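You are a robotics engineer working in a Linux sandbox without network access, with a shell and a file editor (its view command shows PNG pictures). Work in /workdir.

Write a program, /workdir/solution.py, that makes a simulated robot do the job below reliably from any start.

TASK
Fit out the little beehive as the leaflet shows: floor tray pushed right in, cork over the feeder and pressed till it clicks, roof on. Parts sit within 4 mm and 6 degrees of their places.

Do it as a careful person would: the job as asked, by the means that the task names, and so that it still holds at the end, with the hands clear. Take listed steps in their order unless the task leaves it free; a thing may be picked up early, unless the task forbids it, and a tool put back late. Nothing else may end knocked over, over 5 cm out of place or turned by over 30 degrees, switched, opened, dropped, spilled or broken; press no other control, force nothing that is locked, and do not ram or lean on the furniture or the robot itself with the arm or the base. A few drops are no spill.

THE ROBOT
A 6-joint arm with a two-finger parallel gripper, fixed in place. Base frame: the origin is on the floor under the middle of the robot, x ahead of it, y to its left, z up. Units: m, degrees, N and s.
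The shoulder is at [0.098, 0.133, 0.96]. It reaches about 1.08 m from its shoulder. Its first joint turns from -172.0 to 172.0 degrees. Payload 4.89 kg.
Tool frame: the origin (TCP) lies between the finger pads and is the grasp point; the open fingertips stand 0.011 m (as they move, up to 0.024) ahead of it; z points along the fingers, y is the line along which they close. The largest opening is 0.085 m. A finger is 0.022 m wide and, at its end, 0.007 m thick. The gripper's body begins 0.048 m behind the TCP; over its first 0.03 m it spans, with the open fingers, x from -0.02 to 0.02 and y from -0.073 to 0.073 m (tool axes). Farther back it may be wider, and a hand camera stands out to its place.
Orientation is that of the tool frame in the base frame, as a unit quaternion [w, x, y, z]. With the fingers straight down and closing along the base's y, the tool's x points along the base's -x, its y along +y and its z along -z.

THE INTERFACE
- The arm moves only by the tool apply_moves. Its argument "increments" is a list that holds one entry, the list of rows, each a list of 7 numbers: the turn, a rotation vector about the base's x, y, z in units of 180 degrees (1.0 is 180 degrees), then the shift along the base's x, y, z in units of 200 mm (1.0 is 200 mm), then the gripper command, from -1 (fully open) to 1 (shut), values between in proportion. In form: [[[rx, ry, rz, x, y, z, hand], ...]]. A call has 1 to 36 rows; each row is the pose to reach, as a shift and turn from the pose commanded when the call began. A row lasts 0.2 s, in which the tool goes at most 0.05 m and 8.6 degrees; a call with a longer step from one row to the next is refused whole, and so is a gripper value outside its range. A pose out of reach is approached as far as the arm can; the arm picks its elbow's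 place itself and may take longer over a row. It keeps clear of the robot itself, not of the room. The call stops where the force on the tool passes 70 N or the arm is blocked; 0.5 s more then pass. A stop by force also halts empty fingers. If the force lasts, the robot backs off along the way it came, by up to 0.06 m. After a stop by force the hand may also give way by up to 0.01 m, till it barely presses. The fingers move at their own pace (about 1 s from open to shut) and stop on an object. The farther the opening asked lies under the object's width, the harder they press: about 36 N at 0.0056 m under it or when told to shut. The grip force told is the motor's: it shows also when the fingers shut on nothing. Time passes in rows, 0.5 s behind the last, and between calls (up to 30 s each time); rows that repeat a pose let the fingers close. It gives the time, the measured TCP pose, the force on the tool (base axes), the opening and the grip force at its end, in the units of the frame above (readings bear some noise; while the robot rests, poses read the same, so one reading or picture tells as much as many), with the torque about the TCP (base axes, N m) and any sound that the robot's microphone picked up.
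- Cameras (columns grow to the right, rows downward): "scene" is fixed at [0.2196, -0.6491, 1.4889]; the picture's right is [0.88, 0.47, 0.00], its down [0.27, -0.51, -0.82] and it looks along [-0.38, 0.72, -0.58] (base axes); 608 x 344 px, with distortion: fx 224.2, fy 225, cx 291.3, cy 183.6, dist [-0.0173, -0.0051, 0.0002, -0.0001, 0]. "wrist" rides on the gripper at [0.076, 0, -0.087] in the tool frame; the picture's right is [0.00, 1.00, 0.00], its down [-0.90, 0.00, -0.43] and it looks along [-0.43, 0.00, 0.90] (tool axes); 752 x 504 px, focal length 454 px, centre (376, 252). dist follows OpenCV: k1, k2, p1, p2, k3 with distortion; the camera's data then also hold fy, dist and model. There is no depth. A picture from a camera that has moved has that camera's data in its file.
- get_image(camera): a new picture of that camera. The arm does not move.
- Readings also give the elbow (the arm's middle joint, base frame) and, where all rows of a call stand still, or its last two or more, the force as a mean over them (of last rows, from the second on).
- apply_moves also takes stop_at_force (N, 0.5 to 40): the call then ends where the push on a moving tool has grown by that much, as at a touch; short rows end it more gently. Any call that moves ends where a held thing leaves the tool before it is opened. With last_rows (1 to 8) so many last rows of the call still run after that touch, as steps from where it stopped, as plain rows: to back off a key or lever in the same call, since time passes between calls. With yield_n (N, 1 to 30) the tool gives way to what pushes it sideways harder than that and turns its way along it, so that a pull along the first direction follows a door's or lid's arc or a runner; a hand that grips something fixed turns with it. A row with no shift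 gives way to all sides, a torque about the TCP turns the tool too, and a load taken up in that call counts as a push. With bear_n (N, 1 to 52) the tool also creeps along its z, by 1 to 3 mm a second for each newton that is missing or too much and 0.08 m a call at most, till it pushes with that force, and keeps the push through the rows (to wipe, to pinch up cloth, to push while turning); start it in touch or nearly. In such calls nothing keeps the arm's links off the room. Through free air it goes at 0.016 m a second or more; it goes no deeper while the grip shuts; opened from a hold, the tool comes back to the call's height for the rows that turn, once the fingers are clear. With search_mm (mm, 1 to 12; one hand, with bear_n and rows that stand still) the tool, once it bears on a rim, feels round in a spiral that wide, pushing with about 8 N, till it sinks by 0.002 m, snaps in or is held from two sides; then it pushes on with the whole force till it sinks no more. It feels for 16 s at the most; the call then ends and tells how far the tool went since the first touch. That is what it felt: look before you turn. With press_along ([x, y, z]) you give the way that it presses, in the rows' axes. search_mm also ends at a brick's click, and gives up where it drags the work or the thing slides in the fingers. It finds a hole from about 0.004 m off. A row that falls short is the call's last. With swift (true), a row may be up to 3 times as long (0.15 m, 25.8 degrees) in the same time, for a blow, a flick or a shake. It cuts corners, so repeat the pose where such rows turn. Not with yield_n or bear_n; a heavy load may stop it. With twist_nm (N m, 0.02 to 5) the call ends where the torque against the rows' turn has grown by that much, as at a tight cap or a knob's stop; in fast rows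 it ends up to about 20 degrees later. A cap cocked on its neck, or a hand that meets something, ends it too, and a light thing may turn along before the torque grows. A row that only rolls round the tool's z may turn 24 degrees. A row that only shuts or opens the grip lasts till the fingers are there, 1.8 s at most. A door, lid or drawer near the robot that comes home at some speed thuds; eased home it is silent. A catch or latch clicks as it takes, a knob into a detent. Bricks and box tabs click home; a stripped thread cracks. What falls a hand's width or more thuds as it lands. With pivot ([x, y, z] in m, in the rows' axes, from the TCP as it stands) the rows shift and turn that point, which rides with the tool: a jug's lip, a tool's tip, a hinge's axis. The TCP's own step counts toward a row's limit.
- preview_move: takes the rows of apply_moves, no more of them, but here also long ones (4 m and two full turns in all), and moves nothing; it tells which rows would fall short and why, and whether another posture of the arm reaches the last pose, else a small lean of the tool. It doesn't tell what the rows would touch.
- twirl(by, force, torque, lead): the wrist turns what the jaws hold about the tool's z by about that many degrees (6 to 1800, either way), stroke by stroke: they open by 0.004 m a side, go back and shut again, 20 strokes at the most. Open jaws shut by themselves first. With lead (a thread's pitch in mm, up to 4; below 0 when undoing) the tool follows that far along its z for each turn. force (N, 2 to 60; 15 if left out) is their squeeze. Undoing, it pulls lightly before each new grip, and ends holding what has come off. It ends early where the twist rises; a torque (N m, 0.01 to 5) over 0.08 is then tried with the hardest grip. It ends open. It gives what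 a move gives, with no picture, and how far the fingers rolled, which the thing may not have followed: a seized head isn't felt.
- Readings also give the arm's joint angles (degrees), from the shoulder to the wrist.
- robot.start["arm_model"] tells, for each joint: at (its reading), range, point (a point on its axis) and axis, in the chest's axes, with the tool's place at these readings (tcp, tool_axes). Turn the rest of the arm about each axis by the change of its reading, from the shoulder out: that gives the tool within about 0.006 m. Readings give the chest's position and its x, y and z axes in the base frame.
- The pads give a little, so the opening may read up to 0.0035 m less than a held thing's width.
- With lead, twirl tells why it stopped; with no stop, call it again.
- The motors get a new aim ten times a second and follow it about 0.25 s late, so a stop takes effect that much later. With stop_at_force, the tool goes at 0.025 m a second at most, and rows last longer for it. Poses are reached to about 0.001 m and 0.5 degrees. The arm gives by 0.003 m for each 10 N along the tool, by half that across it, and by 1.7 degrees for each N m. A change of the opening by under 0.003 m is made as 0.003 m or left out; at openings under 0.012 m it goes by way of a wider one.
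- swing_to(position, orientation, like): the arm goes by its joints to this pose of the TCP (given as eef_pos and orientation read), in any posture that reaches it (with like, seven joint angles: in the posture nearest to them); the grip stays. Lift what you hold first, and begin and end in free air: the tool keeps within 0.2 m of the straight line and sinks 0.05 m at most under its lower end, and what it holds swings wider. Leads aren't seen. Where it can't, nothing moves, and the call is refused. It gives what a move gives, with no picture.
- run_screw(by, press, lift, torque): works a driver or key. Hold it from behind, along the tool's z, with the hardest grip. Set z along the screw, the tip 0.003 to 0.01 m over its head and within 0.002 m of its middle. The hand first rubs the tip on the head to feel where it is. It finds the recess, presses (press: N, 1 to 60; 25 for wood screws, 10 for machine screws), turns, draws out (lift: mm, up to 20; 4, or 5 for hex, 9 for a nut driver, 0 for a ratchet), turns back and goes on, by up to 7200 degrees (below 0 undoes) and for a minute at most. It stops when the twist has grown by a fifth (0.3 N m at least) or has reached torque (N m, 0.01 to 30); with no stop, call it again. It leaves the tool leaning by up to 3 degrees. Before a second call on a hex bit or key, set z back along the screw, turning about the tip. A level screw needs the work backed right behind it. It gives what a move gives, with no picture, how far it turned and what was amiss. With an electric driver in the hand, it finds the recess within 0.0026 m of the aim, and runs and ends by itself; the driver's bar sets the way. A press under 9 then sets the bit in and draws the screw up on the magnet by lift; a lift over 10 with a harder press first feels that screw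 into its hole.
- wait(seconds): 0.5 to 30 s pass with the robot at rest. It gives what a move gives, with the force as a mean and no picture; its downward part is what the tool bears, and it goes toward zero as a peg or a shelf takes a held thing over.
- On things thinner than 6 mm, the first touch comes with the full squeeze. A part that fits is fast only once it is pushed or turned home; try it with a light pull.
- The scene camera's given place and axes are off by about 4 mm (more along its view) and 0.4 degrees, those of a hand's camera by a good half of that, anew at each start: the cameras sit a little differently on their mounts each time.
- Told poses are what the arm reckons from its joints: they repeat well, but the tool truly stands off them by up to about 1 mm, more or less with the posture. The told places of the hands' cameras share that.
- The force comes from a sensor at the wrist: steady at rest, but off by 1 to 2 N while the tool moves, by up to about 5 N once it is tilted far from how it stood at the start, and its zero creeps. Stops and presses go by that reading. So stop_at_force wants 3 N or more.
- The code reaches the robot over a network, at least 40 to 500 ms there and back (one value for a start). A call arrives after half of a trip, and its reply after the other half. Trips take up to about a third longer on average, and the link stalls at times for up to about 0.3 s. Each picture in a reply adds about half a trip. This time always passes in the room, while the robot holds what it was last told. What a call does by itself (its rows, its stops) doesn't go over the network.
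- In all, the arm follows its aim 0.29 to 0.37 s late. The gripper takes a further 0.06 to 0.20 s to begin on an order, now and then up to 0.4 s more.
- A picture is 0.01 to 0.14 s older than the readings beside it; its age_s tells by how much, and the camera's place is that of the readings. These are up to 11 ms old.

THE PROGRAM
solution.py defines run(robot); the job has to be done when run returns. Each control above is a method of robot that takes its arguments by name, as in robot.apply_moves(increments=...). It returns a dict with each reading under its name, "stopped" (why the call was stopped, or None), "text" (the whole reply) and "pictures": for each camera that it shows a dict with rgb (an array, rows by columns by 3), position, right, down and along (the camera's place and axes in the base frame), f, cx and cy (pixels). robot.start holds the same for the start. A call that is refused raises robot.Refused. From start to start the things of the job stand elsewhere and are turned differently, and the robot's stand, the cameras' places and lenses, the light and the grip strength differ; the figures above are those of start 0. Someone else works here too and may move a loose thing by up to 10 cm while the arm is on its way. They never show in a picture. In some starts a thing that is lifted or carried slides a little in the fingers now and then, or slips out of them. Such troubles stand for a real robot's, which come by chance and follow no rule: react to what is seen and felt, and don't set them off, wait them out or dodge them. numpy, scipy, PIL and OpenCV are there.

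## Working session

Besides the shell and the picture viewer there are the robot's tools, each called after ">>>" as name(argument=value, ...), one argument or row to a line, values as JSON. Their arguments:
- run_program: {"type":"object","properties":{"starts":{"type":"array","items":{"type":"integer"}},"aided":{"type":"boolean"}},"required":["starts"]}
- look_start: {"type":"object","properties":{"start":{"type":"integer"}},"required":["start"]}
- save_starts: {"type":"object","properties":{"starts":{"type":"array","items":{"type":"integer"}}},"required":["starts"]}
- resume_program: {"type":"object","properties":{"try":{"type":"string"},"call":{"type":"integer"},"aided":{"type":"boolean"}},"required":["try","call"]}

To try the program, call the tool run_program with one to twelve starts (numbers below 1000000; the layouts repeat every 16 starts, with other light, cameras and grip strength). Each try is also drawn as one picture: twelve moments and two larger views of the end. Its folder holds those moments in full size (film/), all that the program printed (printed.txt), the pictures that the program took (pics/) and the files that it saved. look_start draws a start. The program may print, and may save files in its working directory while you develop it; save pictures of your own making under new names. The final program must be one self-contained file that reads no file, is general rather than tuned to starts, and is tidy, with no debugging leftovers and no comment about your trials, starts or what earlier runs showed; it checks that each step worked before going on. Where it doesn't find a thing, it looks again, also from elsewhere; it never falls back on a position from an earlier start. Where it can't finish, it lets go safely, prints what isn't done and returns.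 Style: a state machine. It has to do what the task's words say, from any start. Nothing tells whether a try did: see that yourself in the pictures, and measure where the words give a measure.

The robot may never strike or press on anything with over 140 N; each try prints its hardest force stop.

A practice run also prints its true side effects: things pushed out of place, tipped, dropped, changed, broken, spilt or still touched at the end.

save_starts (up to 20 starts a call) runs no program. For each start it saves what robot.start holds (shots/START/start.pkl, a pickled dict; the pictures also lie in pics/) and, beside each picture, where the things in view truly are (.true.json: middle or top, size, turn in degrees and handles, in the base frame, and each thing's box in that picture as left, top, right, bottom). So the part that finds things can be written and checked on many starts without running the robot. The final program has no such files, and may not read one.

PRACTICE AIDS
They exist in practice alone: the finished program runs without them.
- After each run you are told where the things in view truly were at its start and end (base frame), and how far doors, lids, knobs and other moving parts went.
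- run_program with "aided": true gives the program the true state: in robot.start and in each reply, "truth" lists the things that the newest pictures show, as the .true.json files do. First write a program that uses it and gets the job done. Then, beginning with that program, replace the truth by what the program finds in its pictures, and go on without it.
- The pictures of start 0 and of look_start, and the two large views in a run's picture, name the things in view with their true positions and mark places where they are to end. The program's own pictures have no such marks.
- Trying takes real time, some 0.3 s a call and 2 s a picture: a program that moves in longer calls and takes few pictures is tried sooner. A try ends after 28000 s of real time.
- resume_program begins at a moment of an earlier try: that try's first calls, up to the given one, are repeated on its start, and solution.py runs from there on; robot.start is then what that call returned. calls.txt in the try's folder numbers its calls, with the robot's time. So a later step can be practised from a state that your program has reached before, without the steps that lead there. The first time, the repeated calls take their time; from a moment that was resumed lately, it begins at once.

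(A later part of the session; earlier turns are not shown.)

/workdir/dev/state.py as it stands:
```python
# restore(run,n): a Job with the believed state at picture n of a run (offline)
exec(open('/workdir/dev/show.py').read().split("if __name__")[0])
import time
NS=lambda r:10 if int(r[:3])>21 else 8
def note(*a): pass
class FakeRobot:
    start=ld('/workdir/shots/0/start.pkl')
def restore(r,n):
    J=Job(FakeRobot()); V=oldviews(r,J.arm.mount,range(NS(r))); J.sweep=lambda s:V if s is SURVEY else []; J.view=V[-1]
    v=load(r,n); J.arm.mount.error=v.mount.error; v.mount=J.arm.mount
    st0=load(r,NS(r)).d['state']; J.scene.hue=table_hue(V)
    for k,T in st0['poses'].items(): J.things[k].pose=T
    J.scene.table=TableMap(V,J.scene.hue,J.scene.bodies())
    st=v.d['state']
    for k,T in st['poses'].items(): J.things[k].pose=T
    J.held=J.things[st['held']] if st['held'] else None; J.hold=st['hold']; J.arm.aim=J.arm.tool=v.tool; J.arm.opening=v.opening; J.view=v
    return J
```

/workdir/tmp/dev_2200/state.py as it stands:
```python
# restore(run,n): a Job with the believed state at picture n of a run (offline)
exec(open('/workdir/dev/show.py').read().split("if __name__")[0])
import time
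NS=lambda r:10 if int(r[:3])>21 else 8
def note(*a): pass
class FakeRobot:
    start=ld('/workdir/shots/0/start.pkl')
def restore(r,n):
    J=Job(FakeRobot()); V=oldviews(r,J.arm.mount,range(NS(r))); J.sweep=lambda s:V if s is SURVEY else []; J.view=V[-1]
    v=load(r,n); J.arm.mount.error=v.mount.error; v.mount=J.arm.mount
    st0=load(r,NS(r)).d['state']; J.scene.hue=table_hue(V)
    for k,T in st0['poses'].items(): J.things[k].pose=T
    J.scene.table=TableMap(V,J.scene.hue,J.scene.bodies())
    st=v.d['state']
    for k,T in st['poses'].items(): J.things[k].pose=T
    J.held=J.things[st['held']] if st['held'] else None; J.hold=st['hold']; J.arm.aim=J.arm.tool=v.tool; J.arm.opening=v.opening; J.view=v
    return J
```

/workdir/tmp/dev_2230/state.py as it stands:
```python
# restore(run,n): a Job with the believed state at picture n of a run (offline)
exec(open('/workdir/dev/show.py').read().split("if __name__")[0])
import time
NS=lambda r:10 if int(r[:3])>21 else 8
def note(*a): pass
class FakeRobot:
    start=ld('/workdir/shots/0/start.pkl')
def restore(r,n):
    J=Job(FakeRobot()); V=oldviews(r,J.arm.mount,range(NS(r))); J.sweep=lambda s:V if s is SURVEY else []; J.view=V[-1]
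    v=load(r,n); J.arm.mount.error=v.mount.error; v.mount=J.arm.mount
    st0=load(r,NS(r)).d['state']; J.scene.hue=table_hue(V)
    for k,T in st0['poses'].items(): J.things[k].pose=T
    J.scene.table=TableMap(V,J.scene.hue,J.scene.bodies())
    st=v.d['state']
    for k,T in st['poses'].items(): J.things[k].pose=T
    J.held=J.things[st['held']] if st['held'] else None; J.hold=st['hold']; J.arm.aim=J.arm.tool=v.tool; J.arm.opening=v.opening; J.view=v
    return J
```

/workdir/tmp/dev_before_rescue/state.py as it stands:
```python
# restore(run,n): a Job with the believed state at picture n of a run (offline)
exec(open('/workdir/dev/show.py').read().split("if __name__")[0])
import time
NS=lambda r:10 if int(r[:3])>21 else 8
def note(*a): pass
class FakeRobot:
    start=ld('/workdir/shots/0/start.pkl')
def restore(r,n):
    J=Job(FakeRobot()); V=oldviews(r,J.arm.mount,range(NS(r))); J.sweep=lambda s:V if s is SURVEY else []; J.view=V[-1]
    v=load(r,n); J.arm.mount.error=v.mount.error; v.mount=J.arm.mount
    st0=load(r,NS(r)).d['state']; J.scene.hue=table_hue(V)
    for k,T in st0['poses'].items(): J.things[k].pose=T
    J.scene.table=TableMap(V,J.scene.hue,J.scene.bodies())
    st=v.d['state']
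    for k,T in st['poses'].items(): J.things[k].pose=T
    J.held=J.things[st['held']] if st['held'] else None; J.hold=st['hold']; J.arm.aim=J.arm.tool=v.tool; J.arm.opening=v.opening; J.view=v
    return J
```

```bash
cd /workdir; cat dev/p8_skills.py
```

```text
# ---------------------------------------------------------------- looking, taking and setting down

class Trouble(Exception):
    """Something didn't go as it should; the step may be tried again."""


STANDOFF, SPAN = 0.09, 0.04
SNUG = np.array([0.5, 5, 2]) * MM
SURVEY = ([(b, 1.0, 0.58, 55) for b in (-14, 12, 38, 64)] + [(b, 0.6, 0.5, 74) for b in (72, 46, 20, -6)]
          + [(b, 0.42, 0.42, 86) for b in (15, 55)])
SECOND_SURVEY = [(b, 0.85, 0.48, 72) for b in (-28, -3, 22, 47, 72)] + [(b, 0.48, 0.45, 85) for b in (60, 25, -10)]


class Hand:
    """The robot's skills: it looks at things, takes them, carries them and lets them go."""

    def __init__(self, robot):
        self.arm = Arm(robot)
        self.scene = Scene(self.arm.kinematics)
        self.view = None
        self.held = self.hold = self.taken = self.grasp = self.origin = None

    def load(self, sag=0):
        """Points of the tool frame that stand for what is held, and for how far it may sag if it is held off its middle."""
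        if self.held is None:
            return None
        shape, tip = self.held.shape, shift(z=0.015)
        lever = abs(np.cross(move(inv(tip) @ self.hold, shape.middle), self.arm.aim[2, :3])[1])
        angles = np.linspace(-sag, sag, 5) if sag and lever > 0.04 and shape in (FRAME, FEEDER) else [0]
        return np.vstack([move(tip @ turn(Y, angle) @ inv(tip) @ self.hold, shape.cage) for angle in angles])

    def in_sight(self, tool, *but):
        """The bodies that may hide others, with the one in the hand at this pose of the tool."""
        carried = [] if self.held in (None, *but) else [(self.held.shape, tool @ self.hold)]
        return self.scene.bodies(self.held, *but) + carried

    # moving

    def go(self, way, **options):
        """Follows a way that should be free."""
        stopped = self.arm.follow(way, **options)
        self.check_hold()
        if stopped:
            raise Trouble(f"the arm was stopped: {stopped}")

    def feel(self, target, speed, force=4.0):
        """Goes slowly toward a pose; tells whether something was in the way."""
        stopped = self.arm.follow([target], speed=speed, spin=10, stop_at_force=force)
        self.check_hold()
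        return bool(stopped)

    def check_hold(self):
        if self.held is not None and self.arm.opening < max(0.6 * self.grasp.width - MM, 0.8 * MM):
            thing, self.held = self.held, None
            thing.pose, thing.lost = self.scene.fallen(thing, self.arm.tool @ self.hold), True
            raise Trouble(f"the {thing.name} slipped out of the fingers")

    def travel(self, target):
        """Goes to a pose by a way round the things, with as much room to spare as there is."""
        bodies = self.scene.bodies(self.held)
        tries = ((0.05, 6, 0), (0.025, 50, 0), (0.01, 50, 0)) if self.held is None else ((0.02, 50, 36), (0.02, 50, 12), (0.01, 100, 0))
        for margin, count, sag in tries:
            way = self.scene.route(self.arm.aim, target, self.arm.opening, bodies, self.load(sag), margin, count)
            if way is not None:
                return self.go(way, speed=0.2 if self.held is None else 0.14)
        raise Trouble("there is no free way")

    def lift(self, height):
        self.go([self.scene.raised(self.arm.aim, self.arm.aim[2, 3] + height)], speed=0.05)

    # looking

    def look(self):
        self.view = self.arm.picture()
        return self.view

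    def sweep(self, stations):
        """Pictures from high above the table, toward points given by their bearing and range from the robot."""
        kinematics, views = self.arm.kinematics, []
        for bearing, reach, distance, pitch in stations:
            target = viewing(move(planar(*kinematics.shoulder[:2], bearing), (reach, 0, 0)), distance, bearing, pitch)
            if self.scene.table is None:
                self.go(kinematics.links(np.linspace(*kinematics.joints([self.arm.aim, target]), 30))[-1])
            else:
                self.travel(target)
            self.arm.open_to(WIDEST)
            views.append(self.look())
        return views

    def views_of(self, thing, distance, count=1):
        """Pictures from where much of the thing shows, the later ones from other sides."""
        bodies, options, views = self.scene.bodies(), [], []
        now = self.arm.kinematics.joints(self.arm.aim)[0]
        for heading, pitch, extra in itertools.product(range(0, 360, 30), (85, 65, 50, 38), (0, 0.08)):
            T = viewing(thing.middle, distance + extra, heading, pitch)
            if self.scene.room([T], WIDEST, bodies).min() > 0.025:
                shown = 0 if thing.lost else len(self.view.seen_from(T).visible(*thing.body, self.in_sight(T, thing)))
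                effort = np.abs(self.arm.kinematics.joints(T)[0] - now).max() / 700 + 2 * extra + abs(pitch - 65) / 150
                options.append(((shown + 1) * (1 - effort), T))
        while options and len(views) < count:
            T = max(options, key=lambda o: o[0])[1]
            options = [o for o in options if apart(o[1], T)[1] > 70]
            self.travel(T)
            self.arm.open_to(WIDEST)
            views.append(self.look())
        return views

    def refit(self, thing, views, start=None, sigmas=None):
        """Follows the thing's pose in new pictures; tells whether it is still about where it was."""
        T = thing.pose if start is None else start
        if sigmas is None and abs(T[2, 3] - TABLE) < 2.5 * MM and tilt_of(T) < 2:
            T, sigmas = levelled(T), (8, 8, 0.3, 0.03, 0.03, 5)
        elif sigmas is None and thing.holder is not None:
            T, sigmas = planar(*T[:2, 3], yaw_of(T), T[2, 3]), (3, 5, 1, 0.1, 2, 2)
        others = self.in_sight(self.arm.tool, thing)
        T, match, count = search(views, thing.shape, T, sigmas or (5, 5, 5, 3, 3, 3), others, UPRIGHT if sigmas else shift(*thing.centre))
        note("refit", thing, T, match, count)
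        if match < 0.36 + 0.22 * np.exp(-count / 300) or count < 20:
            return False
        self.scene.place(thing, T)
        return True

    def spot(self, thing, views, near):
        """Tries to make out a thing in these pictures: in its holder, where it has been or was bound, or elsewhere."""
        if thing.holder is not None:
            if (self.refit(thing.holder, views) or self.spot(thing.holder, views, near)) and self.refit(thing, views):
                return True
            thing.holder = None
        for other in self.scene.things.values():
            if other is not thing and other.pose is not None and other.holder is None and not other.lost:
                if sum(view.pixels(other.middle)[2] for view in views) > 1:
                    self.refit(other, views)
        guesses = [self.scene.seek(thing, views, near)] if self.scene.looks(thing)[1] is not None else []
        T = self.scene.seek_anyhow(thing, views, near, guesses + thing.haunts) if thing.grasps else guesses[0]
        if T is not None:
            self.scene.place(thing, T)
        return T is not None

    def find(self, thing):
        """Looks for a thing that isn't where it was: round its last place, then all over the table; then from close by."""
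        near, thing.lost = thing.middle, True
        views = self.views_of(thing, 0.38, 4)
        if not (self.spot(thing, views, near)
                or any(self.spot(thing, self.sweep(stations), None) for stations in (SURVEY, SECOND_SURVEY))):
            raise Trouble(f"the {thing.name} isn't to be seen")
        thing.haunts = [thing.pose]
        if not self.spot(thing, views + self.views_of(thing, 0.17 + thing.shape.radius, 3), thing.middle):
            thing.lost = True
            raise Trouble(f"the {thing.name} can't be made out")
        note("found", thing, thing.pose)

    def verify(self, thing, views):
        """Makes sure of a thing's pose; tells whether these pictures were enough."""
        if thing.holder is not None:
            self.refit(thing.holder, views)
        if self.refit(thing, views):
            return True
        self.find(thing)
        return False

    def check_load(self):
        """Measures in a new picture how the thing sits in the fingers; far from the planned grasp, that is a new grasp.

        It has likeliest stayed as it was or slid down; any other change needs better proof.
        """
        thing, view = self.held, self.look()
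        down = turn(Y, np.degrees(np.arctan2(-view.tool[2, 0], -view.tool[2, 2])))
        pivot, was = inv(self.hold) @ shift(z=0.015) @ down, view.tool @ self.taken
        best = fit([view], thing.shape, was, thing.play * (0.06, 1, 0.06, 1, 0.03, 1), (), (4, 3, 3, 2, 2, 1.5), pivot)
        score, points = edge_match([view], thing.shape, best)
        note("hold", thing, best, score, points, inv(pivot) @ inv(was) @ best @ pivot)
        guesses = [(0.2, 1, self.hold @ pivot @ shift(z=0.005) @ inv(pivot)), (1, 1, self.hold), (1, 1, inv(self.grasp.pose)),
                   (2.5, 2.5, self.hold), (2.5, 2.5, None), (5, 5, self.hold), (1, 1, None)]
        for across, along, start in guesses:
            start = best if start is None else view.tool @ start
            T, match, count = search([view], thing.shape, start, thing.play * (across, 1, along, 1, across, 1), (), pivot)
            off = inv(pivot) @ inv(was) @ T @ pivot
            oddness = (abs(off[0, 3]) + max(-off[2, 3], 0)) / MM + apart(off, UPRIGHT)[1]
            merit = match * min(count / max(points, 1), 1) ** 0.8 - 0.04 - 0.04 * np.log1p(oddness / 2)
            if merit > score and count > 20:
                note("slid", thing, match, count, off)
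                best, score, self.taken = T, merit, inv(view.tool) @ T
            if score > 0.62 and across >= 1:
                break
        self.hold = inv(view.tool) @ best
        if np.any(np.greater(apart(inv(self.hold), self.grasp.pose), (7 * MM, 9))):
            self.grasp = self.grasp.held_at(inv(self.hold))

    # taking and setting down

    def way_in(self, T, grasp, bodies):
        """How the open hand can come to this grasp of a thing at T: from what offset, with what room; or None."""
        at = T @ grasp.entry
        if (self.arm.kinematics.reaches([at]) and (self.scene.room([at], grasp.opening, bodies) > SNUG).all()
                and self.scene.room([at], grasp.width + 2 * MM, bodies[:-1])[0] > 0):
            along = -at[:3, 2]
            over = self.scene.raised(at, at[2, 3] + 0.07)[:3, 3] - at[:3, 3]
            for back in (STANDOFF * along, (STANDOFF * along + over) / 2, over):
                room = self.scene.room(straight(shift(*back) @ at, at), grasp.opening, bodies)
                if (room > SNUG).all() and abs(back @ at[:3, 1]) < 0.03:
                    return back, room
        return None

    def choose(self, thing, T, grasps, usable=bool):
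        """The best grasp that the thing allows at the pose T and for which usable is true, and the offset to come from."""
        bodies = self.scene.bodies(thing, *self.scene.contents(thing)) + [(thing.shape, T)]
        joints = self.arm.kinematics.joints([self.arm.aim] + [T @ g.entry for g in grasps])
        costs = [g.cost for g in grasps] + np.maximum(1 - joints[1:, 2] / 30, 0) / 2 + np.abs(joints[1:] - np.nan_to_num(joints[0])).max(1) / 900
        best, choice = np.inf, None
        for i in np.argsort(costs):
            if costs[i] < best and (way := self.way_in(T, grasps[i], bodies)) is not None:
                cost = costs[i] + max(0.0, 1 - way[1][1] / 0.02) / 2
                if cost < best and usable(grasps[i]):
                    best, choice = cost, (grasps[i], way[0])
        return choice

    def pick(self, thing, grasps, usable):
        """Lifts the thing with a grasp for which usable is true; tells False if there is none."""
        if thing.lost:
            self.find(thing)
        for _ in range(5):
            choice, before = self.choose(thing, thing.pose, grasps, usable), thing.pose
            if choice is None:
                return False
            grasp, back = choice
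            note("grasp", thing, grasp.pose, grasp.cost, back)
            self.travel(shift(*back) @ thing.pose @ grasp.entry)
            self.arm.open_to(grasp.opening)
            if self.verify(thing, [self.look()]) and np.all(np.less(apart(before @ grasp.pose, thing.pose @ grasp.pose), (6 * MM, 6))):
                self.close_on(thing, grasp, back)
                self.draw_out()
                return True
        raise Trouble(f"the {thing.name} doesn't stay where it is seen")

    def close_on(self, thing, grasp, back):
        at = thing.pose @ grasp.entry
        near = shift(*(0.032 * unit(back))) @ at
        self.go([near], speed=0.1)
        self.arm.settle(near, [(0, 0, 0.03)], 0.7 * MM, (1, 1, 1))
        _, match, count = search([self.look()], *thing.body, (1.5,) * 6, self.scene.bodies(thing), keep=0)
        note("near", match, count)
        if (match > 0.4 or count < 20) and (not self.feel(at, 0.02, 6) or apart(self.arm.tool, at)[0] < 2.5 * MM):
            self.arm.open_to(0.0)
            note("grip", thing, self.arm.opening, self.arm.reply["gripper_force"], self.arm.force)
            if max(grasp.width - 4.5 * MM, 0.8 * MM) < self.arm.opening < grasp.width + (5 + apart(grasp.entry, grasp.pose)[1] / 3) * MM:
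                self.held, self.grasp, self.hold = thing, grasp, inv(self.arm.tool) @ thing.pose
                self.taken = self.hold
                self.origin, thing.holder, thing.haunts = thing.pose, None, [thing.pose]
                return
            self.arm.open_to(grasp.opening)
        thing.lost = True
        self.go([shift(*back) @ at], speed=0.1)
        raise Trouble(f"the fingers missed the {thing.name}")

    def draw_out(self):
        """Lifts what is held until it is clear of all else, by the way that grazes least, and looks at the hold."""
        start, bodies, options = self.arm.aim, self.scene.bodies(self.held, *self.scene.contents(self.held)), []
        lengths = np.arange(0, 0.2, 0.005)[:, None]
        slants = [unit((x, y, z)) for z in (2, 0.7) for x, y in circle(0, 0, 1, 8)]
        for direction, upright in itertools.product([Z, -start[:3, 2], *slants], (0.025, 0)):
            offsets = np.minimum(lengths, upright) * Z + np.maximum(lengths - upright, 0) * direction
            way = np.array([shift(*offset) @ start for offset in offsets])
            room = self.scene.clearances(way, self.arm.opening, bodies, self.load())
            end = np.argmax((room[:, 2] > 0.015) & (offsets[:, 2] > 0.024) | (lengths[:, 0] == lengths.max()))
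            if self.arm.kinematics.reaches(way[:end + 1], at_ease=False):
                grazing = np.maximum(np.minimum(room[0], 0) - room[:end + 1], 0).sum()
                options.append((lengths[end, 0] + 10 * grazing + 0.02 * (upright == 0) + 0.05 * (direction[2] < 0.99), way[:end + 1]))
        way = min(options, key=lambda o: o[0], default=(0, [self.scene.raised(start, start[2, 3] + 0.03)]))[1]
        note("draw out", inv(shift(*start[:3, 3])) @ shift(*way[-1][:3, 3]))
        self.go(way, speed=0.025, stop_at_force=25)
        self.check_load()

    def release(self, opening):
        """Lets go, and draws the fingers back."""
        thing, self.held = self.held, None
        self.scene.place(thing, self.arm.tool @ self.hold)
        self.arm.open_to(opening)
        self.go([self.arm.aim @ shift(z=-0.03), self.scene.raised(self.arm.aim @ shift(z=-STANDOFF), 0)], speed=0.08)
        thing.haunts = [thing.pose]

    def can_leave(self, thing, grasp, T):
        """Whether the thing, held so, can be set down at the pose T."""
        at = T @ grasp.pose
        way = [shift(z=0.03) @ at, shift(z=1.5 * MM) @ at, at @ shift(z=-0.04), at @ shift(z=-STANDOFF)]
        bodies = self.scene.bodies(thing, *self.scene.contents(thing))
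        return bool((self.scene.room(way, grasp.opening, bodies) > SNUG + (0, 6 * MM, 0)).all())

    def set_down(self, T):
        """Brings what is held down on the table at the pose T."""
        self.travel(shift(z=0.012) @ T @ inv(self.hold))
        self.feel(shift(z=-4 * MM) @ T @ inv(self.hold), 0.008)

    def put_back(self):
        """Returns what is held to where it was taken from, trying to both sides if it catches on the way down."""
        thing, tool = self.held, self.origin @ inv(self.hold)
        self.travel(shift(z=0.03) @ tool)
        for aside in (0, 1.6, -1.6, 3.2, -3.2, 4.8, -4.8, 6.4, -6.4, 0):
            above = shift(z=0.03) @ tool @ at_mm(0, aside, 0)
            self.go([above], speed=0.04)
            self.arm.settle(above, move(self.hold, thing.shape.middle[None]), 0.5 * MM)
            self.feel(shift(z=-0.04) @ above, 0.008)
            if self.arm.tool[2, 3] < tool[2, 3] + 0.012:
                break
        self.release(self.grasp.opening)
        thing.lost = True

    def free_spots(self, thing, goal):
        """Poses on the table for a thing on its way to a goal, the roomiest and handiest first."""
        points, room = self.scene.free_cells(0.03, self.scene.bodies(thing), 0.055)
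        reach, to_thing, to_goal = (np.linalg.norm((points - p)[:, :2], axis=1)
                                    for p in (self.arm.kinematics.shoulder, thing.middle, goal))
        cost = 0.5 * np.abs(reach - 0.62) + 0.3 * (to_thing + to_goal) - 4 * np.minimum(room, thing.shape.radius + 0.04)
        chosen = []
        for point in points[np.argsort(cost)]:
            if all(np.linalg.norm(point - c) > 0.07 for c in chosen):
                chosen.append(point)
        near = [thing.middle[:2] + offset for radius in (0.05, 0.1, 0.16) for offset in circle(0, 0, radius, 10)]
        return [planar(*point[:2], yaw) for point in chosen[:16] + near for yaw in range(0, 360, 30)]

    def landings(self, thing, wanted):
        """For each lay of the thing, a function that tells for a grasp where to let go and where the thing will rest.

        It is to rest where one of the wanted grasps can be had, or one for the lay to follow; a poor grasp takes it
        no farther than need be.
        """
        spots, others = np.array(self.free_spots(thing, self.scene.things["hive"].middle)), self.scene.bodies(thing)
        way, reach = (np.linalg.norm(spots[:, :2, 3] - p[:2], axis=1) for p in (thing.middle, self.arm.kinematics.shoulder))
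        nearest = np.argsort(way + 2 * np.maximum(reach - 0.88, 0), kind="stable")

        @functools.cache
        def serving(lay):
            return list(itertools.islice((g for g in sorted(lay.grasps, key=lambda g: g.cost) if landing(lay, g)), 60))

        @functools.cache
        def free(lay, i):
            return self.scene.is_free(thing.shape, spots[i] @ lay.rest, others)

        @functools.cache
        def suits(lay, i):
            return self.choose(thing, spots[i] @ lay.rest, wanted if lay.then is None else serving(lay.then))

        @functools.cache
        def landing(lay, grasp):
            for T in (T @ alike for T in lay.releases for alike in thing.turns):
                if grasp.clears_table(T):
                    within = ~np.isnan(self.arm.kinematics.joints(spots @ T @ grasp.pose, True)[:, 0])
                    for i in nearest if grasp.cost > 0.6 else range(len(spots)):
                        if within[i] and free(lay, i) and self.can_leave(thing, grasp, spots[i] @ T) and suits(lay, i):
                            return spots[i] @ T, spots[i] @ lay.rest
            return None

        return [(lay, functools.partial(landing, lay)) for lay in thing.lays]

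    def lay_anew(self, thing, wanted):
        """Lays the thing down so that one of the wanted grasps can be had, or else in a way that is a step toward that."""
        landings = self.landings(thing, wanted)
        if self.held is None and not any(self.pick(thing, lay.grasps, landing) for lay, landing in landings):
            return self.drag(thing, lambda T: self.choose(thing, T, wanted) or any(self.choose(thing, T, lay.grasps, f) for lay, f in landings))
        T, after = next(filter(None, (landing(self.grasp) for _, landing in landings)), (None, None))
        if T is None:
            raise Trouble(f"the {thing.name} can't be laid down as it is held")
        note("lay", thing, T, after)
        self.set_down(T)
        self.release(min(self.grasp.opening + 15 * MM, WIDEST))
        thing.pose, thing.haunts = after, [after]
        self.verify(thing, self.views_of(thing, 0.2 + thing.shape.radius, 2))

    def drag(self, thing, handy):
        """Presses two fingertips on a thing that lies about flat, and slides it to a pose for which handy is true."""
        T, middle, bodies = thing.pose, thing.middle, self.scene.bodies(thing)
        axis = np.abs(T[2, :3]).argmax()
        normal = T[:3, axis] * np.sign(T[2, axis])
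        top = middle + normal * (thing.shape.high - thing.shape.middle)[axis]
        flat = shift(z=TABLE) @ resting(thing.shape, shift(*middle) @ twist(np.r_[0, 0, 0, np.cross(normal, Z)]) @ shift(*-middle) @ T)
        presses = [shift(*top) @ shift(z=11 * MM * np.sin(np.radians(abs(lean)))) @ pointing(heading, lean) @ shift(z=-tip_ahead(SPAN))
                   for lean in (0, 15, -15, 30, -30, 45) for heading in range(0, 360, 20)]
        presses = [P for P in presses if normal[2] > 0.75 and abs(P[:3, 1] @ normal) < 0.12
                   and (self.scene.room(straight(shift(z=0.06) @ P, P), SPAN, bodies) > SNUG).all()]
        moves = itertools.product((0.04, 0.07, 0.11, 0.16, 0.23), circle(0, 0, 1, 16), (0, 30, -30, 60, -60, 100, -100))
        for length, direction, angle in sorted(moves, key=lambda m: m[0] + abs(m[2]) / 900):
            steps = np.array([shift(*(middle[:2] + t * length * direction)) @ turn(Z, t ** 2 * angle) @ shift(*-middle[:2])
                              for t in np.linspace(0, 1, int(length / 0.008) + 4)])
            gaps = self.scene.gaps(np.array([move(M @ T, thing.shape.cage) for M in steps]), bodies, table=False).min(1)
            if presses and gaps.min() > min(gaps[0], 0) - 2 * MM and self.scene.is_free(thing.shape, steps[-1] @ flat, bodies):
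                P = next((P for P in presses if (self.scene.room(steps @ P, SPAN, bodies) > SNUG).all()), None)
                if P is not None and handy(steps[-1] @ flat):
                    break
        else:
            raise Trouble(f"the {thing.name} can't be taken")
        note("drag", thing, length, direction, angle, P)
        self.travel(shift(z=0.06) @ P)
        self.arm.open_to(SPAN)
        self.go([shift(z=0.008) @ P], speed=0.05)
        self.feel(shift(z=-0.012) @ P, 0.008, 3)
        self.arm.follow(steps @ self.arm.aim, speed=0.008 if normal[2] < 0.99 else 0.02, spin=12, bear_n=5, press_along=[0, 0, -1])
        note("dragged", self.arm.force, self.arm.tool)
        self.arm.aim = self.arm.tool
        self.lift(0.06)
        thing.pose = steps[-1] @ flat
        thing.haunts = [thing.pose]
        self.verify(thing, self.views_of(thing, 0.2 + thing.shape.radius, 2))

    def take(self, thing, usable):
        """Gets the thing into the hand with a grasp for which usable is true, laying it anew first as often as it takes."""
        for _ in range(6):
            if (self.held is thing or self.pick(thing, thing.grasps, usable)) and usable(self.grasp):
                return
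            self.lay_anew(thing, list(itertools.islice(filter(usable, sorted(thing.grasps, key=lambda g: g.cost)), 30)))
        raise Trouble(f"the {thing.name} doesn't come to lie so that it can be taken")
```

```bash
cd /workdir; cat dev/p9_job.py; cat dev/dbg.py; cat dev/ed.py
```

```text
# ---------------------------------------------------------------- the job

class Fitting:
    """How a part goes down into the hive (mm).

    Its seat, where it comes from, the heights over the seat at which it may catch, the points of it that have to be
    in line and how closely, how far over the seat it is let go where the fingers can't follow it down, how much
    higher it may be let go if it stops there twice, how widely to try round the seat if it catches, and how far
    toward the camera it is first held so that it shows against a plain ground.
    """

    def __init__(self, seat, above, catches, points, tolerance, gap=0.0, slack=0.0, leeway=1.0, aside=0.0):
        self.seat, self.above, self.catches, self.aside = seat, at_mm(*above), catches, aside * MM
        self.points, self.tolerance = np.array(points) * MM, tolerance * MM
        self.gap, self.slack, self.nudges = gap, slack, NUDGES * leeway

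    def stations(self, seat):
        return [self.above @ seat, at_mm(0, 0, self.catches[0] + 5) @ seat, at_mm(0, 0, self.gap) @ seat]

    def stages(self):
        """Heights for the way down, close together where the part could catch; a long way is cut before a late catch."""
        tops = [c + 5.0 for c, before in zip(self.catches, (np.inf, *self.catches)) if before - c > 40]
        for top, end in zip(tops, tops[1:] + [self.gap or -3.5]):
            heights = [top]
            while heights[-1] > end:
                step = 1.2 if any(-2 < heights[-1] - c < 6 for c in (*self.catches, 0)) else 4
                heights.append(max(heights[-1] - step, end))
            yield heights + [end]


NUDGES = np.array([(0, 0), (0, 0)] + [s * np.array(n) for n in ((0.5, 0.9), (0.9, -0.5), (0.4, -1.7), (1.7, 0.4), (1.3, 1.3), (1.3, -1.3))
                                      for s in (1, -1)])
FITTINGS = {
    "gate": Fitting(at_mm(ENTRANCE, -68.3, FLOOR) @ turn(X, 0.8), (0, -14, 48), (40,), [(-30, 0, 0), (30, 0, 0)], 0.35, slack=10),
    "excluder": Fitting(at_mm(GROOVE, 0, FLOOR), (0, 0, 132), (120, 113.5, 103), [(0, -55, 0), (0, 55, 0)], 0.35,
                        slack=16, aside=45),
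    "feeder": Fitting(at_mm(FEEDER_BAY, 0, FLOOR), (0, 0, 132), (120, 113.5, 103), [(0, -55, 0), (0, 55, 0)], 0.5, slack=12),
    **{f"frame {i + 1}": Fitting(at_mm(x, 0, LEDGE - 92), (0, 0, 121), (109, 17, 10.5, 6), [(0, -61, 92), (0, 61, 92)], 0.4, gap=4.5)
       for i, x in enumerate(FRAME_SLOTS[::-1])},
    "crown board": Fitting(at_mm(0, 0, BOARD_REST), (0, 0, 20), (6,), [(-115, 0, 0), (115, 0, 0)], 0.45),
    "cork": Fitting(at_mm(FEED_HOLE, 0, BOARD_REST), (0, 0, 25), (6,), [(0, 0, 0)], 0.4),
    "roof": Fitting(at_mm(0, 0, 129), (0, 0, 45), (17,), [(-120, 0, 0), (120, 0, 0)], 0.55, leeway=(3, 2))}
TRAY_HOME, TRAY_LET_GO, TRAY_OUTSIDE = at_mm(-23.5, 0, 8), at_mm(-93, 0, 10), at_mm(-239, 0, 10.5)
TRAY_NUDGES = [(0, 0), (0, -2.2), (0, 2.5), (1, -1), (-1, 1)]


class Job(Hand):
    """The leaflet's steps. Each state's method tells whether its step is done, and is entered anew until it is."""

    def __init__(self, robot):
        super().__init__(robot)
        self.things, self.done = self.scene.things, set()
        self.hive, self.tray, self.gate, self.cork = (self.things[name] for name in ("hive", "floor tray", "gate", "cork"))

    def survey(self):
        scene, mount, views = self.scene, self.arm.mount, []
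        for stations in (SURVEY, SECOND_SURVEY):
            views += self.sweep(stations)
            if scene.hue is None:
                scene.hue = table_hue(views)
                line_up(mount, views)
                calibrate(mount, views, [])
            for thing in self.things.values():
                if thing.name == "rack":
                    large = [t for t in self.things.values() if t.pose is not None and t.shape.radius > 0.08 and t.holder is None]
                    for t, T in zip(large, calibrate(mount, views, [t.body for t in large])):
                        scene.place(t, T)
                if thing.pose is None and thing.holder is None and (T := scene.seek(thing, views)) is not None:
                    scene.place(thing, T)
            missing = [t.name for t in self.things.values() if t.pose is None and t.grasps]
            if not missing:
                scene.table = TableMap(views, scene.hue, scene.bodies())
                return True
        raise Trouble(f"not to be seen: {', '.join(missing)}")

    # the hive's place

    def fits(self, thing, grasp, stations, H, but=(), spare=0.0):
        """Whether the thing, held so, can go through these poses in the frame H of the hive."""
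        way = [T @ grasp.pose for a, b in zip(stations, stations[1:]) for T in straight(H @ a, H @ b, 0.02)]
        if not self.arm.kinematics.reaches(way + [way[-1] @ shift(z=-0.04)]):
            return False
        seated = [t for t in self.scene.contents(self.hive) if t is not thing]
        outside = self.scene.bodies(thing, self.hive, *seated, *but)
        inside = [(HIVE, H)] + [(t.shape, H @ t.seat) for t in seated]
        return bool((self.scene.room(way, grasp.loosened, outside, move(inv(grasp.pose), thing.shape.cage)) > SNUG + (spare, spare, 0)).all()
                    and (self.scene.room(way, grasp.loosened, inside) > SNUG).all())

    def pushes(self, H, spare=0.0):
        """Tool poses, in the tray's frame, with which the shut fingers can push it home."""
        bodies = self.scene.bodies(self.tray, self.hive) + [(HIVE, H)]
        for lean, roll in itertools.product((50, 42, 58), (180, 90, -90, 0)):
            ahead = 11 * np.cos(np.radians(lean)) if roll in (0, 180) else 7 * np.cos(np.radians(lean))
            P = at_mm(-105 - ahead, 0, 9) @ pointing(0, lean, roll) @ shift(z=-tip_ahead(0))
            way = straight(H @ at_mm(-12, 0, 0) @ TRAY_LET_GO @ P @ shift(z=-0.04), H @ TRAY_LET_GO @ P)
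            if (self.scene.room(way + straight(way[-1], H @ TRAY_HOME @ P), 0.0, bodies) > SNUG + (0, spare, 0)).all():
                yield P

    def suits(self, H, spare):
        """Whether the hive, standing at H, leaves room to put in the tray and the gate, as far as they aren't in."""
        tray, gate, fitting, ease = self.tray, self.gate, FITTINGS["gate"], 0.15 if spare else 0.4
        return ((tray.holder is self.hive
                 or any(self.fits(tray, g, [TRAY_OUTSIDE, TRAY_LET_GO], H, spare=spare) for g in tray.grasps if g.cost < ease)
                 and next(self.pushes(H, spare), None) is not None)
                and any(self.fits(gate, g, fitting.stations(fitting.seat), H, [tray], spare)
                        for g in gate.grasps if g.cost < ease and g.pose[2, 0] < 0))

    def place_for_hive(self):
        """The nearest pose for the hive that suits, stands clear of the rest and leaves the low parts within reach."""
        hive, scene = self.hive, self.scene
        x, y, yaw = *hive.pose[:2, 3], yaw_of(hive.pose)
        others = scene.bodies(hive, *scene.contents(hive))
        low = np.array([move(t.pose, t.grasps[0].pose[:3, 3]) for t in self.things.values()
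                        if t.grasps and t.holder is None and t.shape.high[2] < 0.08]) * (1, 1, 0) + (0, 0, TABLE + 0.022)
        cells = scene.free_cells(0.02, others, 0.08)[0]
        places = np.array([(*cell[:2], yaw + angle) for cell in cells for angle in range(-180, 180, 15)]).reshape(-1, 3)
        reach = np.linalg.norm(places[:, :2] - self.arm.kinematics.shoulder[:2], axis=1)
        cost = np.hypot(places[:, 0] - x, places[:, 1] - y) / 0.1 + np.abs(places[:, 2] - yaw) / 120 + np.abs(reach - 0.65) / 0.15
        for H in planars(places[np.argsort(cost)]):
            if (scene.is_free(HIVE, H, others) and HIVE.depth(move(inv(H), low)).min() > 0.06 and self.suits(H, 0.012)
                    and self.choose(hive, hive.pose, hive.grasps, lambda g: self.can_leave(hive, g, H))):
                return H
        raise Trouble("there is no place for the hive")

    def make_room(self):
        """Stands the hive where its tray slot and its front are free, and measures it and the camera's mount there."""
        hive = self.hive
        if not self.suits(hive.pose, 0.004):
            H = self.place_for_hive()
            note("hive to", H, hive.pose)
            if not self.pick(hive, hive.grasps, lambda g: self.can_leave(hive, g, H)):
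                return False
            self.set_down(H)
            self.release(self.grasp.opening)
            self.scene.place(hive, H)
        views = self.views_of(hive, 0.3, 3)
        if not self.verify(hive, views):
            return False
        self.scene.place(hive, calibrate(self.arm.mount, views, [hive.body])[0])
        note("mount", self.arm.mount.error * np.r_[[1000] * 3, [57.3] * 3], hive.pose)
        return self.suits(hive.pose, 0.0)

    def tool_for(self, station):
        """The tool's pose with which the thing in the hand stands at this pose in the hive's frame."""
        return self.hive.pose @ station @ inv(self.hold)

    def offset(self, seat, T):
        """Where the pose T lies from a seat in the hive."""
        return inv(seat) @ inv(self.hive.pose) @ T

    def sight_of_hive(self, tool):
        """How many of the hive's edge points that show from here past the load fix its place, in the weaker direction."""
        k = self.view.seen_from(tool).visible(*self.hive.body, self.in_sight(tool, self.hive))
        return np.sum(1 - np.abs(HIVE.tangents[k, :2]), 0).min()

    def peek(self, tool):
        """Measures the hive from a place beside this pose, where the load doesn't hide it."""
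        bodies, best = self.scene.bodies(self.held), (25, None)
        for radius, rise in itertools.product((0.05, 0.09, 0.14, 0.2), (0.003, 0.04)):
            for T in (shift(x, y, rise) @ tool for x, y in circle(0, 0, radius, 12)):
                if self.scene.room([T], self.arm.opening, bodies, self.load()).min() > 0.01:
                    worth = min(self.sight_of_hive(T), 120) / (1 + 4 * radius + self.scene.hazard(T, self.load()) / 3)
                    best = max(best, (worth, T), key=lambda b: b[0])
        if best[1] is not None:
            self.travel(best[1])
            self.check_load()
            if not self.refit(self.hive, [self.view]):
                raise Trouble("the hive isn't where it was")

    def hover(self, station):
        """Brings what is held to a pose by the hive, and makes sure there of the hive; tells whether the grasp has held."""
        grasp, blind = self.grasp, self.sight_of_hive(self.tool_for(station)) < 45
        note("sight", self.sight_of_hive(self.tool_for(station)))
        if blind and self.held is not self.tray:
            self.peek(self.tool_for(station))
        for _ in range(3):
            if self.grasp is grasp and np.dot(apart(self.arm.aim, self.tool_for(station)), (1, MM)) > 3 * MM:
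                self.travel(self.tool_for(station))
            self.check_load()
            if self.grasp is not grasp:
                return False
            if not self.refit(self.hive, [self.view], sigmas=(0.5, 0.5, 0.3, 0.03, 0.03, 0.3) if blind else None) and not blind:
                raise Trouble("the hive isn't where it was")
            if np.dot(apart(self.arm.aim, self.tool_for(station)), (1, MM)) < 12 * MM:
                return True
        raise Trouble(f"the {self.held.name} can't be brought in line")

    # the floor tray

    def insert_tray(self):
        tray, hive = self.tray, self.hive
        if self.held is None and not self.suits(hive.pose, 0.0):
            self.make_room()
        self.take(tray, lambda g: self.fits(tray, g, [TRAY_OUTSIDE, TRAY_LET_GO], hive.pose))
        for nudge in TRAY_NUDGES:
            aside = at_mm(0, *nudge)
            if not self.hover(at_mm(-6, 0, 0) @ TRAY_OUTSIDE):
                return False
            outside = self.tool_for(aside @ TRAY_OUTSIDE)
            self.go([outside], speed=0.03)
            self.arm.settle(outside, move(self.hold, [(0.105, 0, 0), (-0.1, 0, 0)]), 0.7 * MM, (1, 1, 0.5))
            tray.haunts.append(hive.pose @ at_mm(0, 0, -2) @ TRAY_LET_GO)
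            self.feel(self.tool_for(aside @ TRAY_LET_GO), 0.02)
            note("tray in", self.offset(TRAY_LET_GO, self.arm.tool @ self.hold))
            inside = self.offset(TRAY_LET_GO, self.arm.tool @ self.hold)[0, 3] > -4 * MM
            if inside and self.refit(hive, [self.look()]):
                self.release(self.grasp.loosened)
                tray.holder, tray.seat = hive, inv(hive.pose) @ tray.pose
                return True
            self.go([outside], speed=0.04)
            if inside:
                raise Trouble("the hive isn't where it was")
            self.peek(outside)
        raise Trouble("the floor tray doesn't go into its slot")

    def push_tray(self):
        tray, hive = self.tray, self.hive
        P = next(self.pushes(hive.pose), None)
        if P is None:
            raise Trouble("there is no room to push the floor tray")
        start = at_mm(tray.seat[0, 3] / MM - 8, 0, 11) @ P
        self.travel(hive.pose @ start @ shift(z=-0.04))
        self.arm.open_to(0)
        if not self.verify(hive, [self.look()]):
            return False
        self.go([hive.pose @ start], speed=0.06)
        self.feel(hive.pose @ at_mm(3, 0, 3) @ TRAY_HOME @ P, 0.012)
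        felt = self.offset(TRAY_HOME, self.arm.tool @ inv(P))[0, 3]
        back = shift(*(-0.012 * hive.pose[:3, 0])) @ self.arm.aim
        self.go([back, back @ shift(z=-0.07)], speed=0.06)
        self.arm.open_to(WIDEST)
        tray.seat = shift(min(felt, 0)) @ TRAY_HOME
        views = [self.look()]
        if not (self.refit(hive, views) and self.refit(tray, views, sigmas=(6, 1, 1, 0.3, 0.3, 0.5))):
            self.verify(hive, self.views_of(hive, 0.3, 2))
            self.verify(tray, self.views_of(tray, 0.3, 2))
        off = self.offset(TRAY_HOME, tray.pose)
        note("tray home", felt, off)
        if np.abs(off[1:3, 3]).max() < 5 * MM and apart(off, UPRIGHT)[1] < 6:
            tray.holder, tray.seat = hive, shift(min(off[0, 3], 0)) @ TRAY_HOME
            return off[0, 3] > -1.5 * MM
        tray.holder = None
        self.done.discard("put the floor tray in")
        return False

    # the gate

    def insert_gate(self):
        gate, fitting = self.gate, FITTINGS["gate"]

        def usable(grasp):
            return self.fits(gate, grasp, fitting.stations(fitting.seat), self.hive.pose)

        if self.held is None and not self.suits(self.hive.pose, 0.0):
            self.make_room()
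        self.take(gate, usable)
        return self.lower(gate, fitting, fitting.seat)

    # the parts that go in from above

    def insert(self, name):
        thing, fitting = self.things[name], FITTINGS[name]
        base = self.things["crown board"].seat @ inv(FITTINGS["crown board"].seat) if thing is self.cork else UPRIGHT

        def seat_for(grasp):
            seats = sorted((base @ fitting.seat @ T for T in thing.turns), key=lambda S: self.effort(self.hive.pose @ S @ grasp.pose))
            return next((S for S in seats if self.fits(thing, grasp, fitting.stations(S), self.hive.pose)), None)

        self.take(thing, lambda g: seat_for(g) is not None)
        self.arm.clicked &= thing is not self.cork
        return self.lower(thing, fitting, seat_for(self.grasp))

    def effort(self, tool):
        """How far the joints have to turn to this pose."""
        now, then = self.arm.kinematics.joints([self.arm.aim, tool])
        return np.nan_to_num(np.abs(then - now).max(), nan=360)

    def descend(self, fitting, seat, nudge):
        """Lowers what is held toward its seat, measuring anew before each later stage; tells at what height (mm) it ends."""
        for stage, heights in enumerate(fitting.stages()):
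            if stage:
                self.check_load()
                self.refit(self.hive, [self.view], sigmas=(2, 2, 1, 0.03, 0.03, 1))
            way = [self.tool_for(at_mm(*nudge, h) @ seat) for h in heights]
            if stage and np.any(np.greater(apart(self.arm.aim, way[0]), (12 * MM, 3))):
                break
            self.go(way[:1], speed=0.05)
            self.arm.settle(way[0], move(self.hold, fitting.points), fitting.tolerance)
            stopped = self.arm.run(way[1:], stop_at_force=4)
            self.check_hold()
            if stopped:
                break
        note("lowered", self.held, self.offset(seat, self.arm.tool @ self.hold))
        return self.offset(seat, self.arm.tool @ self.hold)[2, 3] / MM

    def lower(self, thing, fitting, seat):
        """Sets the thing in the hand into its seat, trying round it if it catches, lets go and checks how it sits."""
        blocked, aside = 0, shift(*(fitting.aside * (seat @ self.grasp.pose)[:2, 0]))
        for tries, nudge in enumerate(fitting.nudges):
            if not self.hover(aside @ fitting.above @ seat):
                return False
            thing.haunts.append(self.hive.pose @ seat)
            height = self.descend(fitting, seat, nudge)
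            if height < fitting.gap + 2.5 + fitting.slack * (tries > 0):
                self.release(self.grasp.loosened)
                return self.sits(thing, seat)
            self.go([shift(z=(fitting.catches[0] + 5 - height) * MM) @ self.arm.aim, self.tool_for(fitting.above @ seat)], speed=0.05)
            blocked += np.abs(np.subtract(fitting.catches, height)).min() > 3
            if blocked == 4:
                break
        raise Trouble(f"the {thing.name} doesn't go in")

    def sits(self, thing, seat):
        """Whether the part is seen in its seat."""
        hive = self.hive
        thing.holder, thing.seat = hive, seat
        self.scene.place(hive, hive.pose)
        views = self.views_of(thing, 0.3) if thing.shape.radius > 0.1 else [self.look()]
        self.refit(hive, views)
        seen = self.refit(thing, views, sigmas=(1.5, 1.5, 1.5, 0.5, 0.5, 1))
        off = self.offset(seat, thing.pose)
        note("sits", thing, seen, off)
        if seen and np.abs(off[:2, 3]).max() < 3.5 * MM and -6 * MM < off[2, 3] < 3 * MM and (apart(off, UPRIGHT)[1] < 4.5 or thing is self.cork):
            thing.seat = inv(hive.pose) @ thing.pose if thing.shape in (BOARD, CORK) else seat
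            return True
        thing.holder, thing.lost = None, not seen
        return False

    def press_cork(self):
        hive, cork = self.hive, self.cork
        top = shift(*cork.seat[:2, 3], BOARD_REST * MM + 18 * MM)
        P = min((top @ pointing(0, 0, roll) @ shift(z=-tip_ahead(0)) for roll in range(0, 360, 30)), key=lambda T: self.effort(hive.pose @ T))
        self.travel(hive.pose @ at_mm(0, 0, 50) @ P)
        if not self.verify(hive, [self.look()]):
            return False
        self.arm.open_to(0)
        self.go([hive.pose @ at_mm(0, 0, 12) @ P], speed=0.05)
        for force in (22, 34):
            self.feel(hive.pose @ at_mm(0, 0, -16) @ P, 0.005, force)
            note("press", force, self.offset(P, self.arm.tool), self.arm.force)
            if self.arm.clicked:
                break
        self.go([hive.pose @ at_mm(0, 0, 80) @ P], speed=0.06)
        self.arm.open_to(WIDEST)
        self.verify(hive, self.views_of(hive, 0.3, 2))
        return self.arm.clicked

    def inspect(self):
        """Looks the hive over from three sides; what shows of its parts has to be in place."""
        hive, views = self.hive, self.views_of(self.hive, 0.3, 3)
        if not self.verify(hive, views):
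            return False
        for name, step in (("floor tray", "push the floor tray home"), ("gate", "put the gate in"), ("roof", "put the roof on")):
            part = self.things[name]
            if self.refit(part, views, sigmas=(2, 2, 2, 1, 1, 1)):
                distance, angle = apart(hive.pose @ part.seat, part.pose)
                note("inspect", part, self.offset(part.seat, part.pose))
                if distance > 4 * MM or angle > 6:
                    part.seat = inv(hive.pose) @ part.pose
                    self.done.discard(step)
                    return False
        return True

    # troubles

    def recover(self):
        """Brings the hand out of touch, and lets go of what it holds where that is safe."""
        rise = 0.01 if self.held is not None else 0.12
        self.arm.follow([self.scene.raised(self.arm.aim, min(self.arm.aim[2, 3] + rise, TABLE + 0.35))], speed=0.04)
        try:
            if self.held is not None:
                self.put_back()
        except Trouble:
            if self.held is not None:
                self.arm.follow([shift(z=-0.4) @ self.arm.aim], speed=0.02, stop_at_force=4)
                self.release(self.grasp.opening)

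    def resume(self):
        """After a trouble, finds what was lost and makes sure of the hive before the step is taken again."""
        if self.scene.table is not None:
            for thing in self.things.values():
                if thing.lost:
                    self.find(thing)
            self.verify(self.hive, self.views_of(self.hive, 0.3, 2))

    def leave_off(self):
        """Takes the hand up out of the way."""
        self.arm.follow([self.scene.raised(self.arm.aim, TABLE + 0.35)], speed=0.1)


STATES = {"look over the table": Job.survey,
          "make room round the hive": Job.make_room,
          "put the floor tray in": Job.insert_tray,
          "push the floor tray home": Job.push_tray,
          "put the gate in": Job.insert_gate,
          **{f"put the {name} in": functools.partial(Job.insert, name=name) for name in list(FITTINGS)[1:-1]},
          "press the cork till it clicks": Job.press_cork,
          "put the roof on": functools.partial(Job.insert, name="roof"),
          "check the hive": Job.inspect}
TRIES = 8


def run(robot):
    """Always enters the first state that isn't done; a state may find that an earlier one has to be done again."""
    job, tries, troubled = Job(robot), collections.Counter(), False
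    while (left := [state for state in STATES if state not in job.done]) and tries[left[0]] < TRIES:
        state = left[0]
        tries[state] += 1
        note("STATE", state)
        try:
            if troubled:
                job.resume()
            troubled = False
            if STATES[state](job):
                job.done.add(state)
        except (Trouble, robot.Refused) as trouble:
            print(f"While trying to {state}: {trouble}.")
            note("TROUBLE", trouble)
            troubled = True
            job.recover()
    job.leave_off()
    print(f"Not done: {'; '.join(left)}." if left else "The hive is fitted out.")

import pickle, time
np.set_printoptions(precision=3,suppress=True,linewidth=200)
_n=[0]; _A=[None]; _calls=[0]; LOUD=[True]; _log=open('log.txt','w')
def _fmt(a):
    if isinstance(a,Thing): return a.name
    if isinstance(a,np.ndarray) and a.shape==(4,4):
        return '[%s|%s]'%(' '.join('%.1f'%x for x in a[:3,3]*1000),' '.join('%.1f'%x for x in np.degrees(rotvec(a))))
    if isinstance(a,(float,np.floating)): return '%.4g'%a
    return str(a)
def note(*a):
    if a[0]=='refit': a=(a[0],a[1],inv(a[1].pose)@a[2])+a[3:]
    if a[0]=='hold': a=a[:2]+a[3:]
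    print('#%d v%d t%.0f'%(_calls[0],_n[0]-1,_A[0].reply.get('time',0) if _A[0] else 0),*map(_fmt,a),file=_log,flush=True)
def _picture(self):
    o=self.robot.get_image(camera="wrist"); P=o['pictures']['wrist']; _calls[0]+=1
    J=globals().get('_J')
    st=None if J is None else dict(poses={n:t.pose for n,t in J.things.items()},held=J.held and J.held.name,hold=J.hold)
    pickle.dump(dict(pic={k:v for k,v in P.items()},truth=o.get('truth'),p=self.tool[:3,3],R=self.tool[:3,:3],opening=self.opening,q=self.reply['joint angles'],mount=self.mount.error.copy(),state=st),open(f'v_{_n[0]:03d}.pkl','wb'))
    v=View(P,self.tool,self.opening,self.mount); v.n=_n[0]; v.truth=o.get('truth'); _n[0]+=1
    return v
Arm.picture=_picture
_read=Arm.read
def _rd(self,reply):
    _A[0]=self; r=_read(self,reply); _calls[0]+=1
    extra={k:v for k,v in reply.items() if k not in('time','eef_pos','orientation','force','moment','opening','gripper_force','joint angles','elbow','chest position','chest axes','stopped','text','pictures','truth','arm_model') and v is not None}
    extra={k:v for k,v in extra.items() if not k.startswith(('mean','joints allow','stopped'))}
    st=reply.get('stopped') or ''
    if extra or (st and 'changed by as much' not in st): note('   reply',st[:150],np.array(reply['force']),extra or '')
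    print(_calls[0]-1,reply.get('text'),file=_txt,flush=True)
    return r
_txt=open('replies.txt','w')
Arm.read=_rd

_init=Job.__init__
def _ji(self,robot):
    global _J
    _init(self,robot); _J=self
Job.__init__=_ji
def sub(f,a,b):
    f='/workdir/dev/'+f; s=open(f).read(); assert a in s,(f,a); assert s.count(a)==1,(f,a,s.count(a)); open(f,'w').write(s.replace(a,b))
def between(f,a,b,new):
    f='/workdir/dev/'+f; s=open(f).read(); i=s.index(a); j=s.index(b,i) if b else len(s); open(f,'w').write(s[:i]+new+s[j:])
```

```bash
cd /workdir; cat tmp/f5.py; echo ------; cat tmp/f6.py
```

```text
# candidates (flips) at every 'found' event, with their features
import sys; A=sys.argv[1:]; sys.argv=['x']
exec(open('/workdir/dev/state.py').read())
import re
from multiprocessing import Pool
cv2.setNumThreads(1)
NAME={'frame':'comb frame','feede':'feeder','gate':'entrance gate','crown':'crown board','cork':'cork','roof':'hive roof','floor':'floor tray','exclu':'queen excluder'}
ev=[]
for f in sorted(glob.glob('/workdir/runs/02[4-9]*/log.txt')):
    for l in open(f):
        m=re.match(r'#\d+ v(\d+) t\d+ found (.*?) \[(.*?)\|(.*?)\]',l)
        if m and m[2][:5] in('frame','feede','gate'): ev.append((f.split('/')[-2],int(m[1]),m[2],twist(np.r_[np.array(m[3].split(),float)*MM,np.radians(np.array(m[4].split(),float))])))
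def one(e):
    run,n,name,T=e; J=restore(run,n); th=J.things[name]; views=[load(run,k) for k in range(n-6,n+1)]; S=J.scene; sh=th.shape
    others=S.bodies(th); centre=shift(*th.centre); clues=[Clues(v,sh,others,S.table,S.hue) for v in views]; maps=[c.blurred(sh.radius*0.025/3) for c in clues]
    ts=[t for v in views for t in v.truth if t['name']==NAME[name[:5]]]; mid=move(T,sh.middle); t=min(ts,key=lambda t:np.linalg.norm(t['centre']-mid)) if ts else None
    out=[]
    for F in th.distinct(T@f for f in th.flips):
        F=fit(views,sh,F,(6,6,6,8,8,8),others,(10,8,6,4,3,3,2,2,1.5),centre); F,match,count=search(views,sh,F,(3,)*6,others,centre,4)
        afloat=S.gaps(move(F,np.vstack([sh.skin[0],sh.points])),others,strange=False).min()
        sup=sum(c.support(m,sh,F[None],800)[0] for c,m in zip(clues,maps))/4
        out.append(dict(T=F,match=match,count=count,afloat=afloat,sup=sup,err=np.linalg.norm(move(F,sh.middle)-t['centre'])*1000 if t else -1,tilt=tilt_of(F),ttilt=t.get('tilt') if t else -1))
    return run,n,name,out
if __name__=='__main__':
    R=Pool(2).map(one,ev,1); pickle.dump(R,open('/workdir/tmp/flips.pkl','wb')); print(len(R))
------
import pickle,numpy as np
R=pickle.load(open('/workdir/tmp/flips.pkl','rb'))
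old=lambda c:c['match']*c['count']/(c['count']+40)+c['sup']/2
for run,n,name,out in R:
    cm=max(c['count'] for c in out)
    new=lambda c:(c['match']-0.1)*c['count']/cm+0.5*(c['tm']-0.2)*c['tn']/(c['tn']+30)+c['sup']/3-np.clip(-c['afloat']/0.03-0.12,0,0.3)
    a=max(range(len(out)),key=lambda i:old(out[i])); b=max(range(len(out)),key=lambda i:new(out[i]))
    ok=lambda c:c['err']<4 and min(abs(c['tilt']-c['ttilt']),99)<5
    f=lambda c:'(tm%.2f %d m%.2f n%d s%.2f a%.0f e%.0f t%.0f)'%(c['tm'],c['tn'],c['match'],c['count'],c['sup'],c['afloat']*1000,c['err'],c['tilt'])
    if a!=b or not ok(out[b]): print(run[:3],run[9:],n,name,'tt',out[0]['ttilt'],'old',a,f(out[a]),'new',b,f(out[b]),'OK' if ok(out[b]) else 'BAD', [f(c) for c in out if ok(c) and not ok(out[b])][:1])
```

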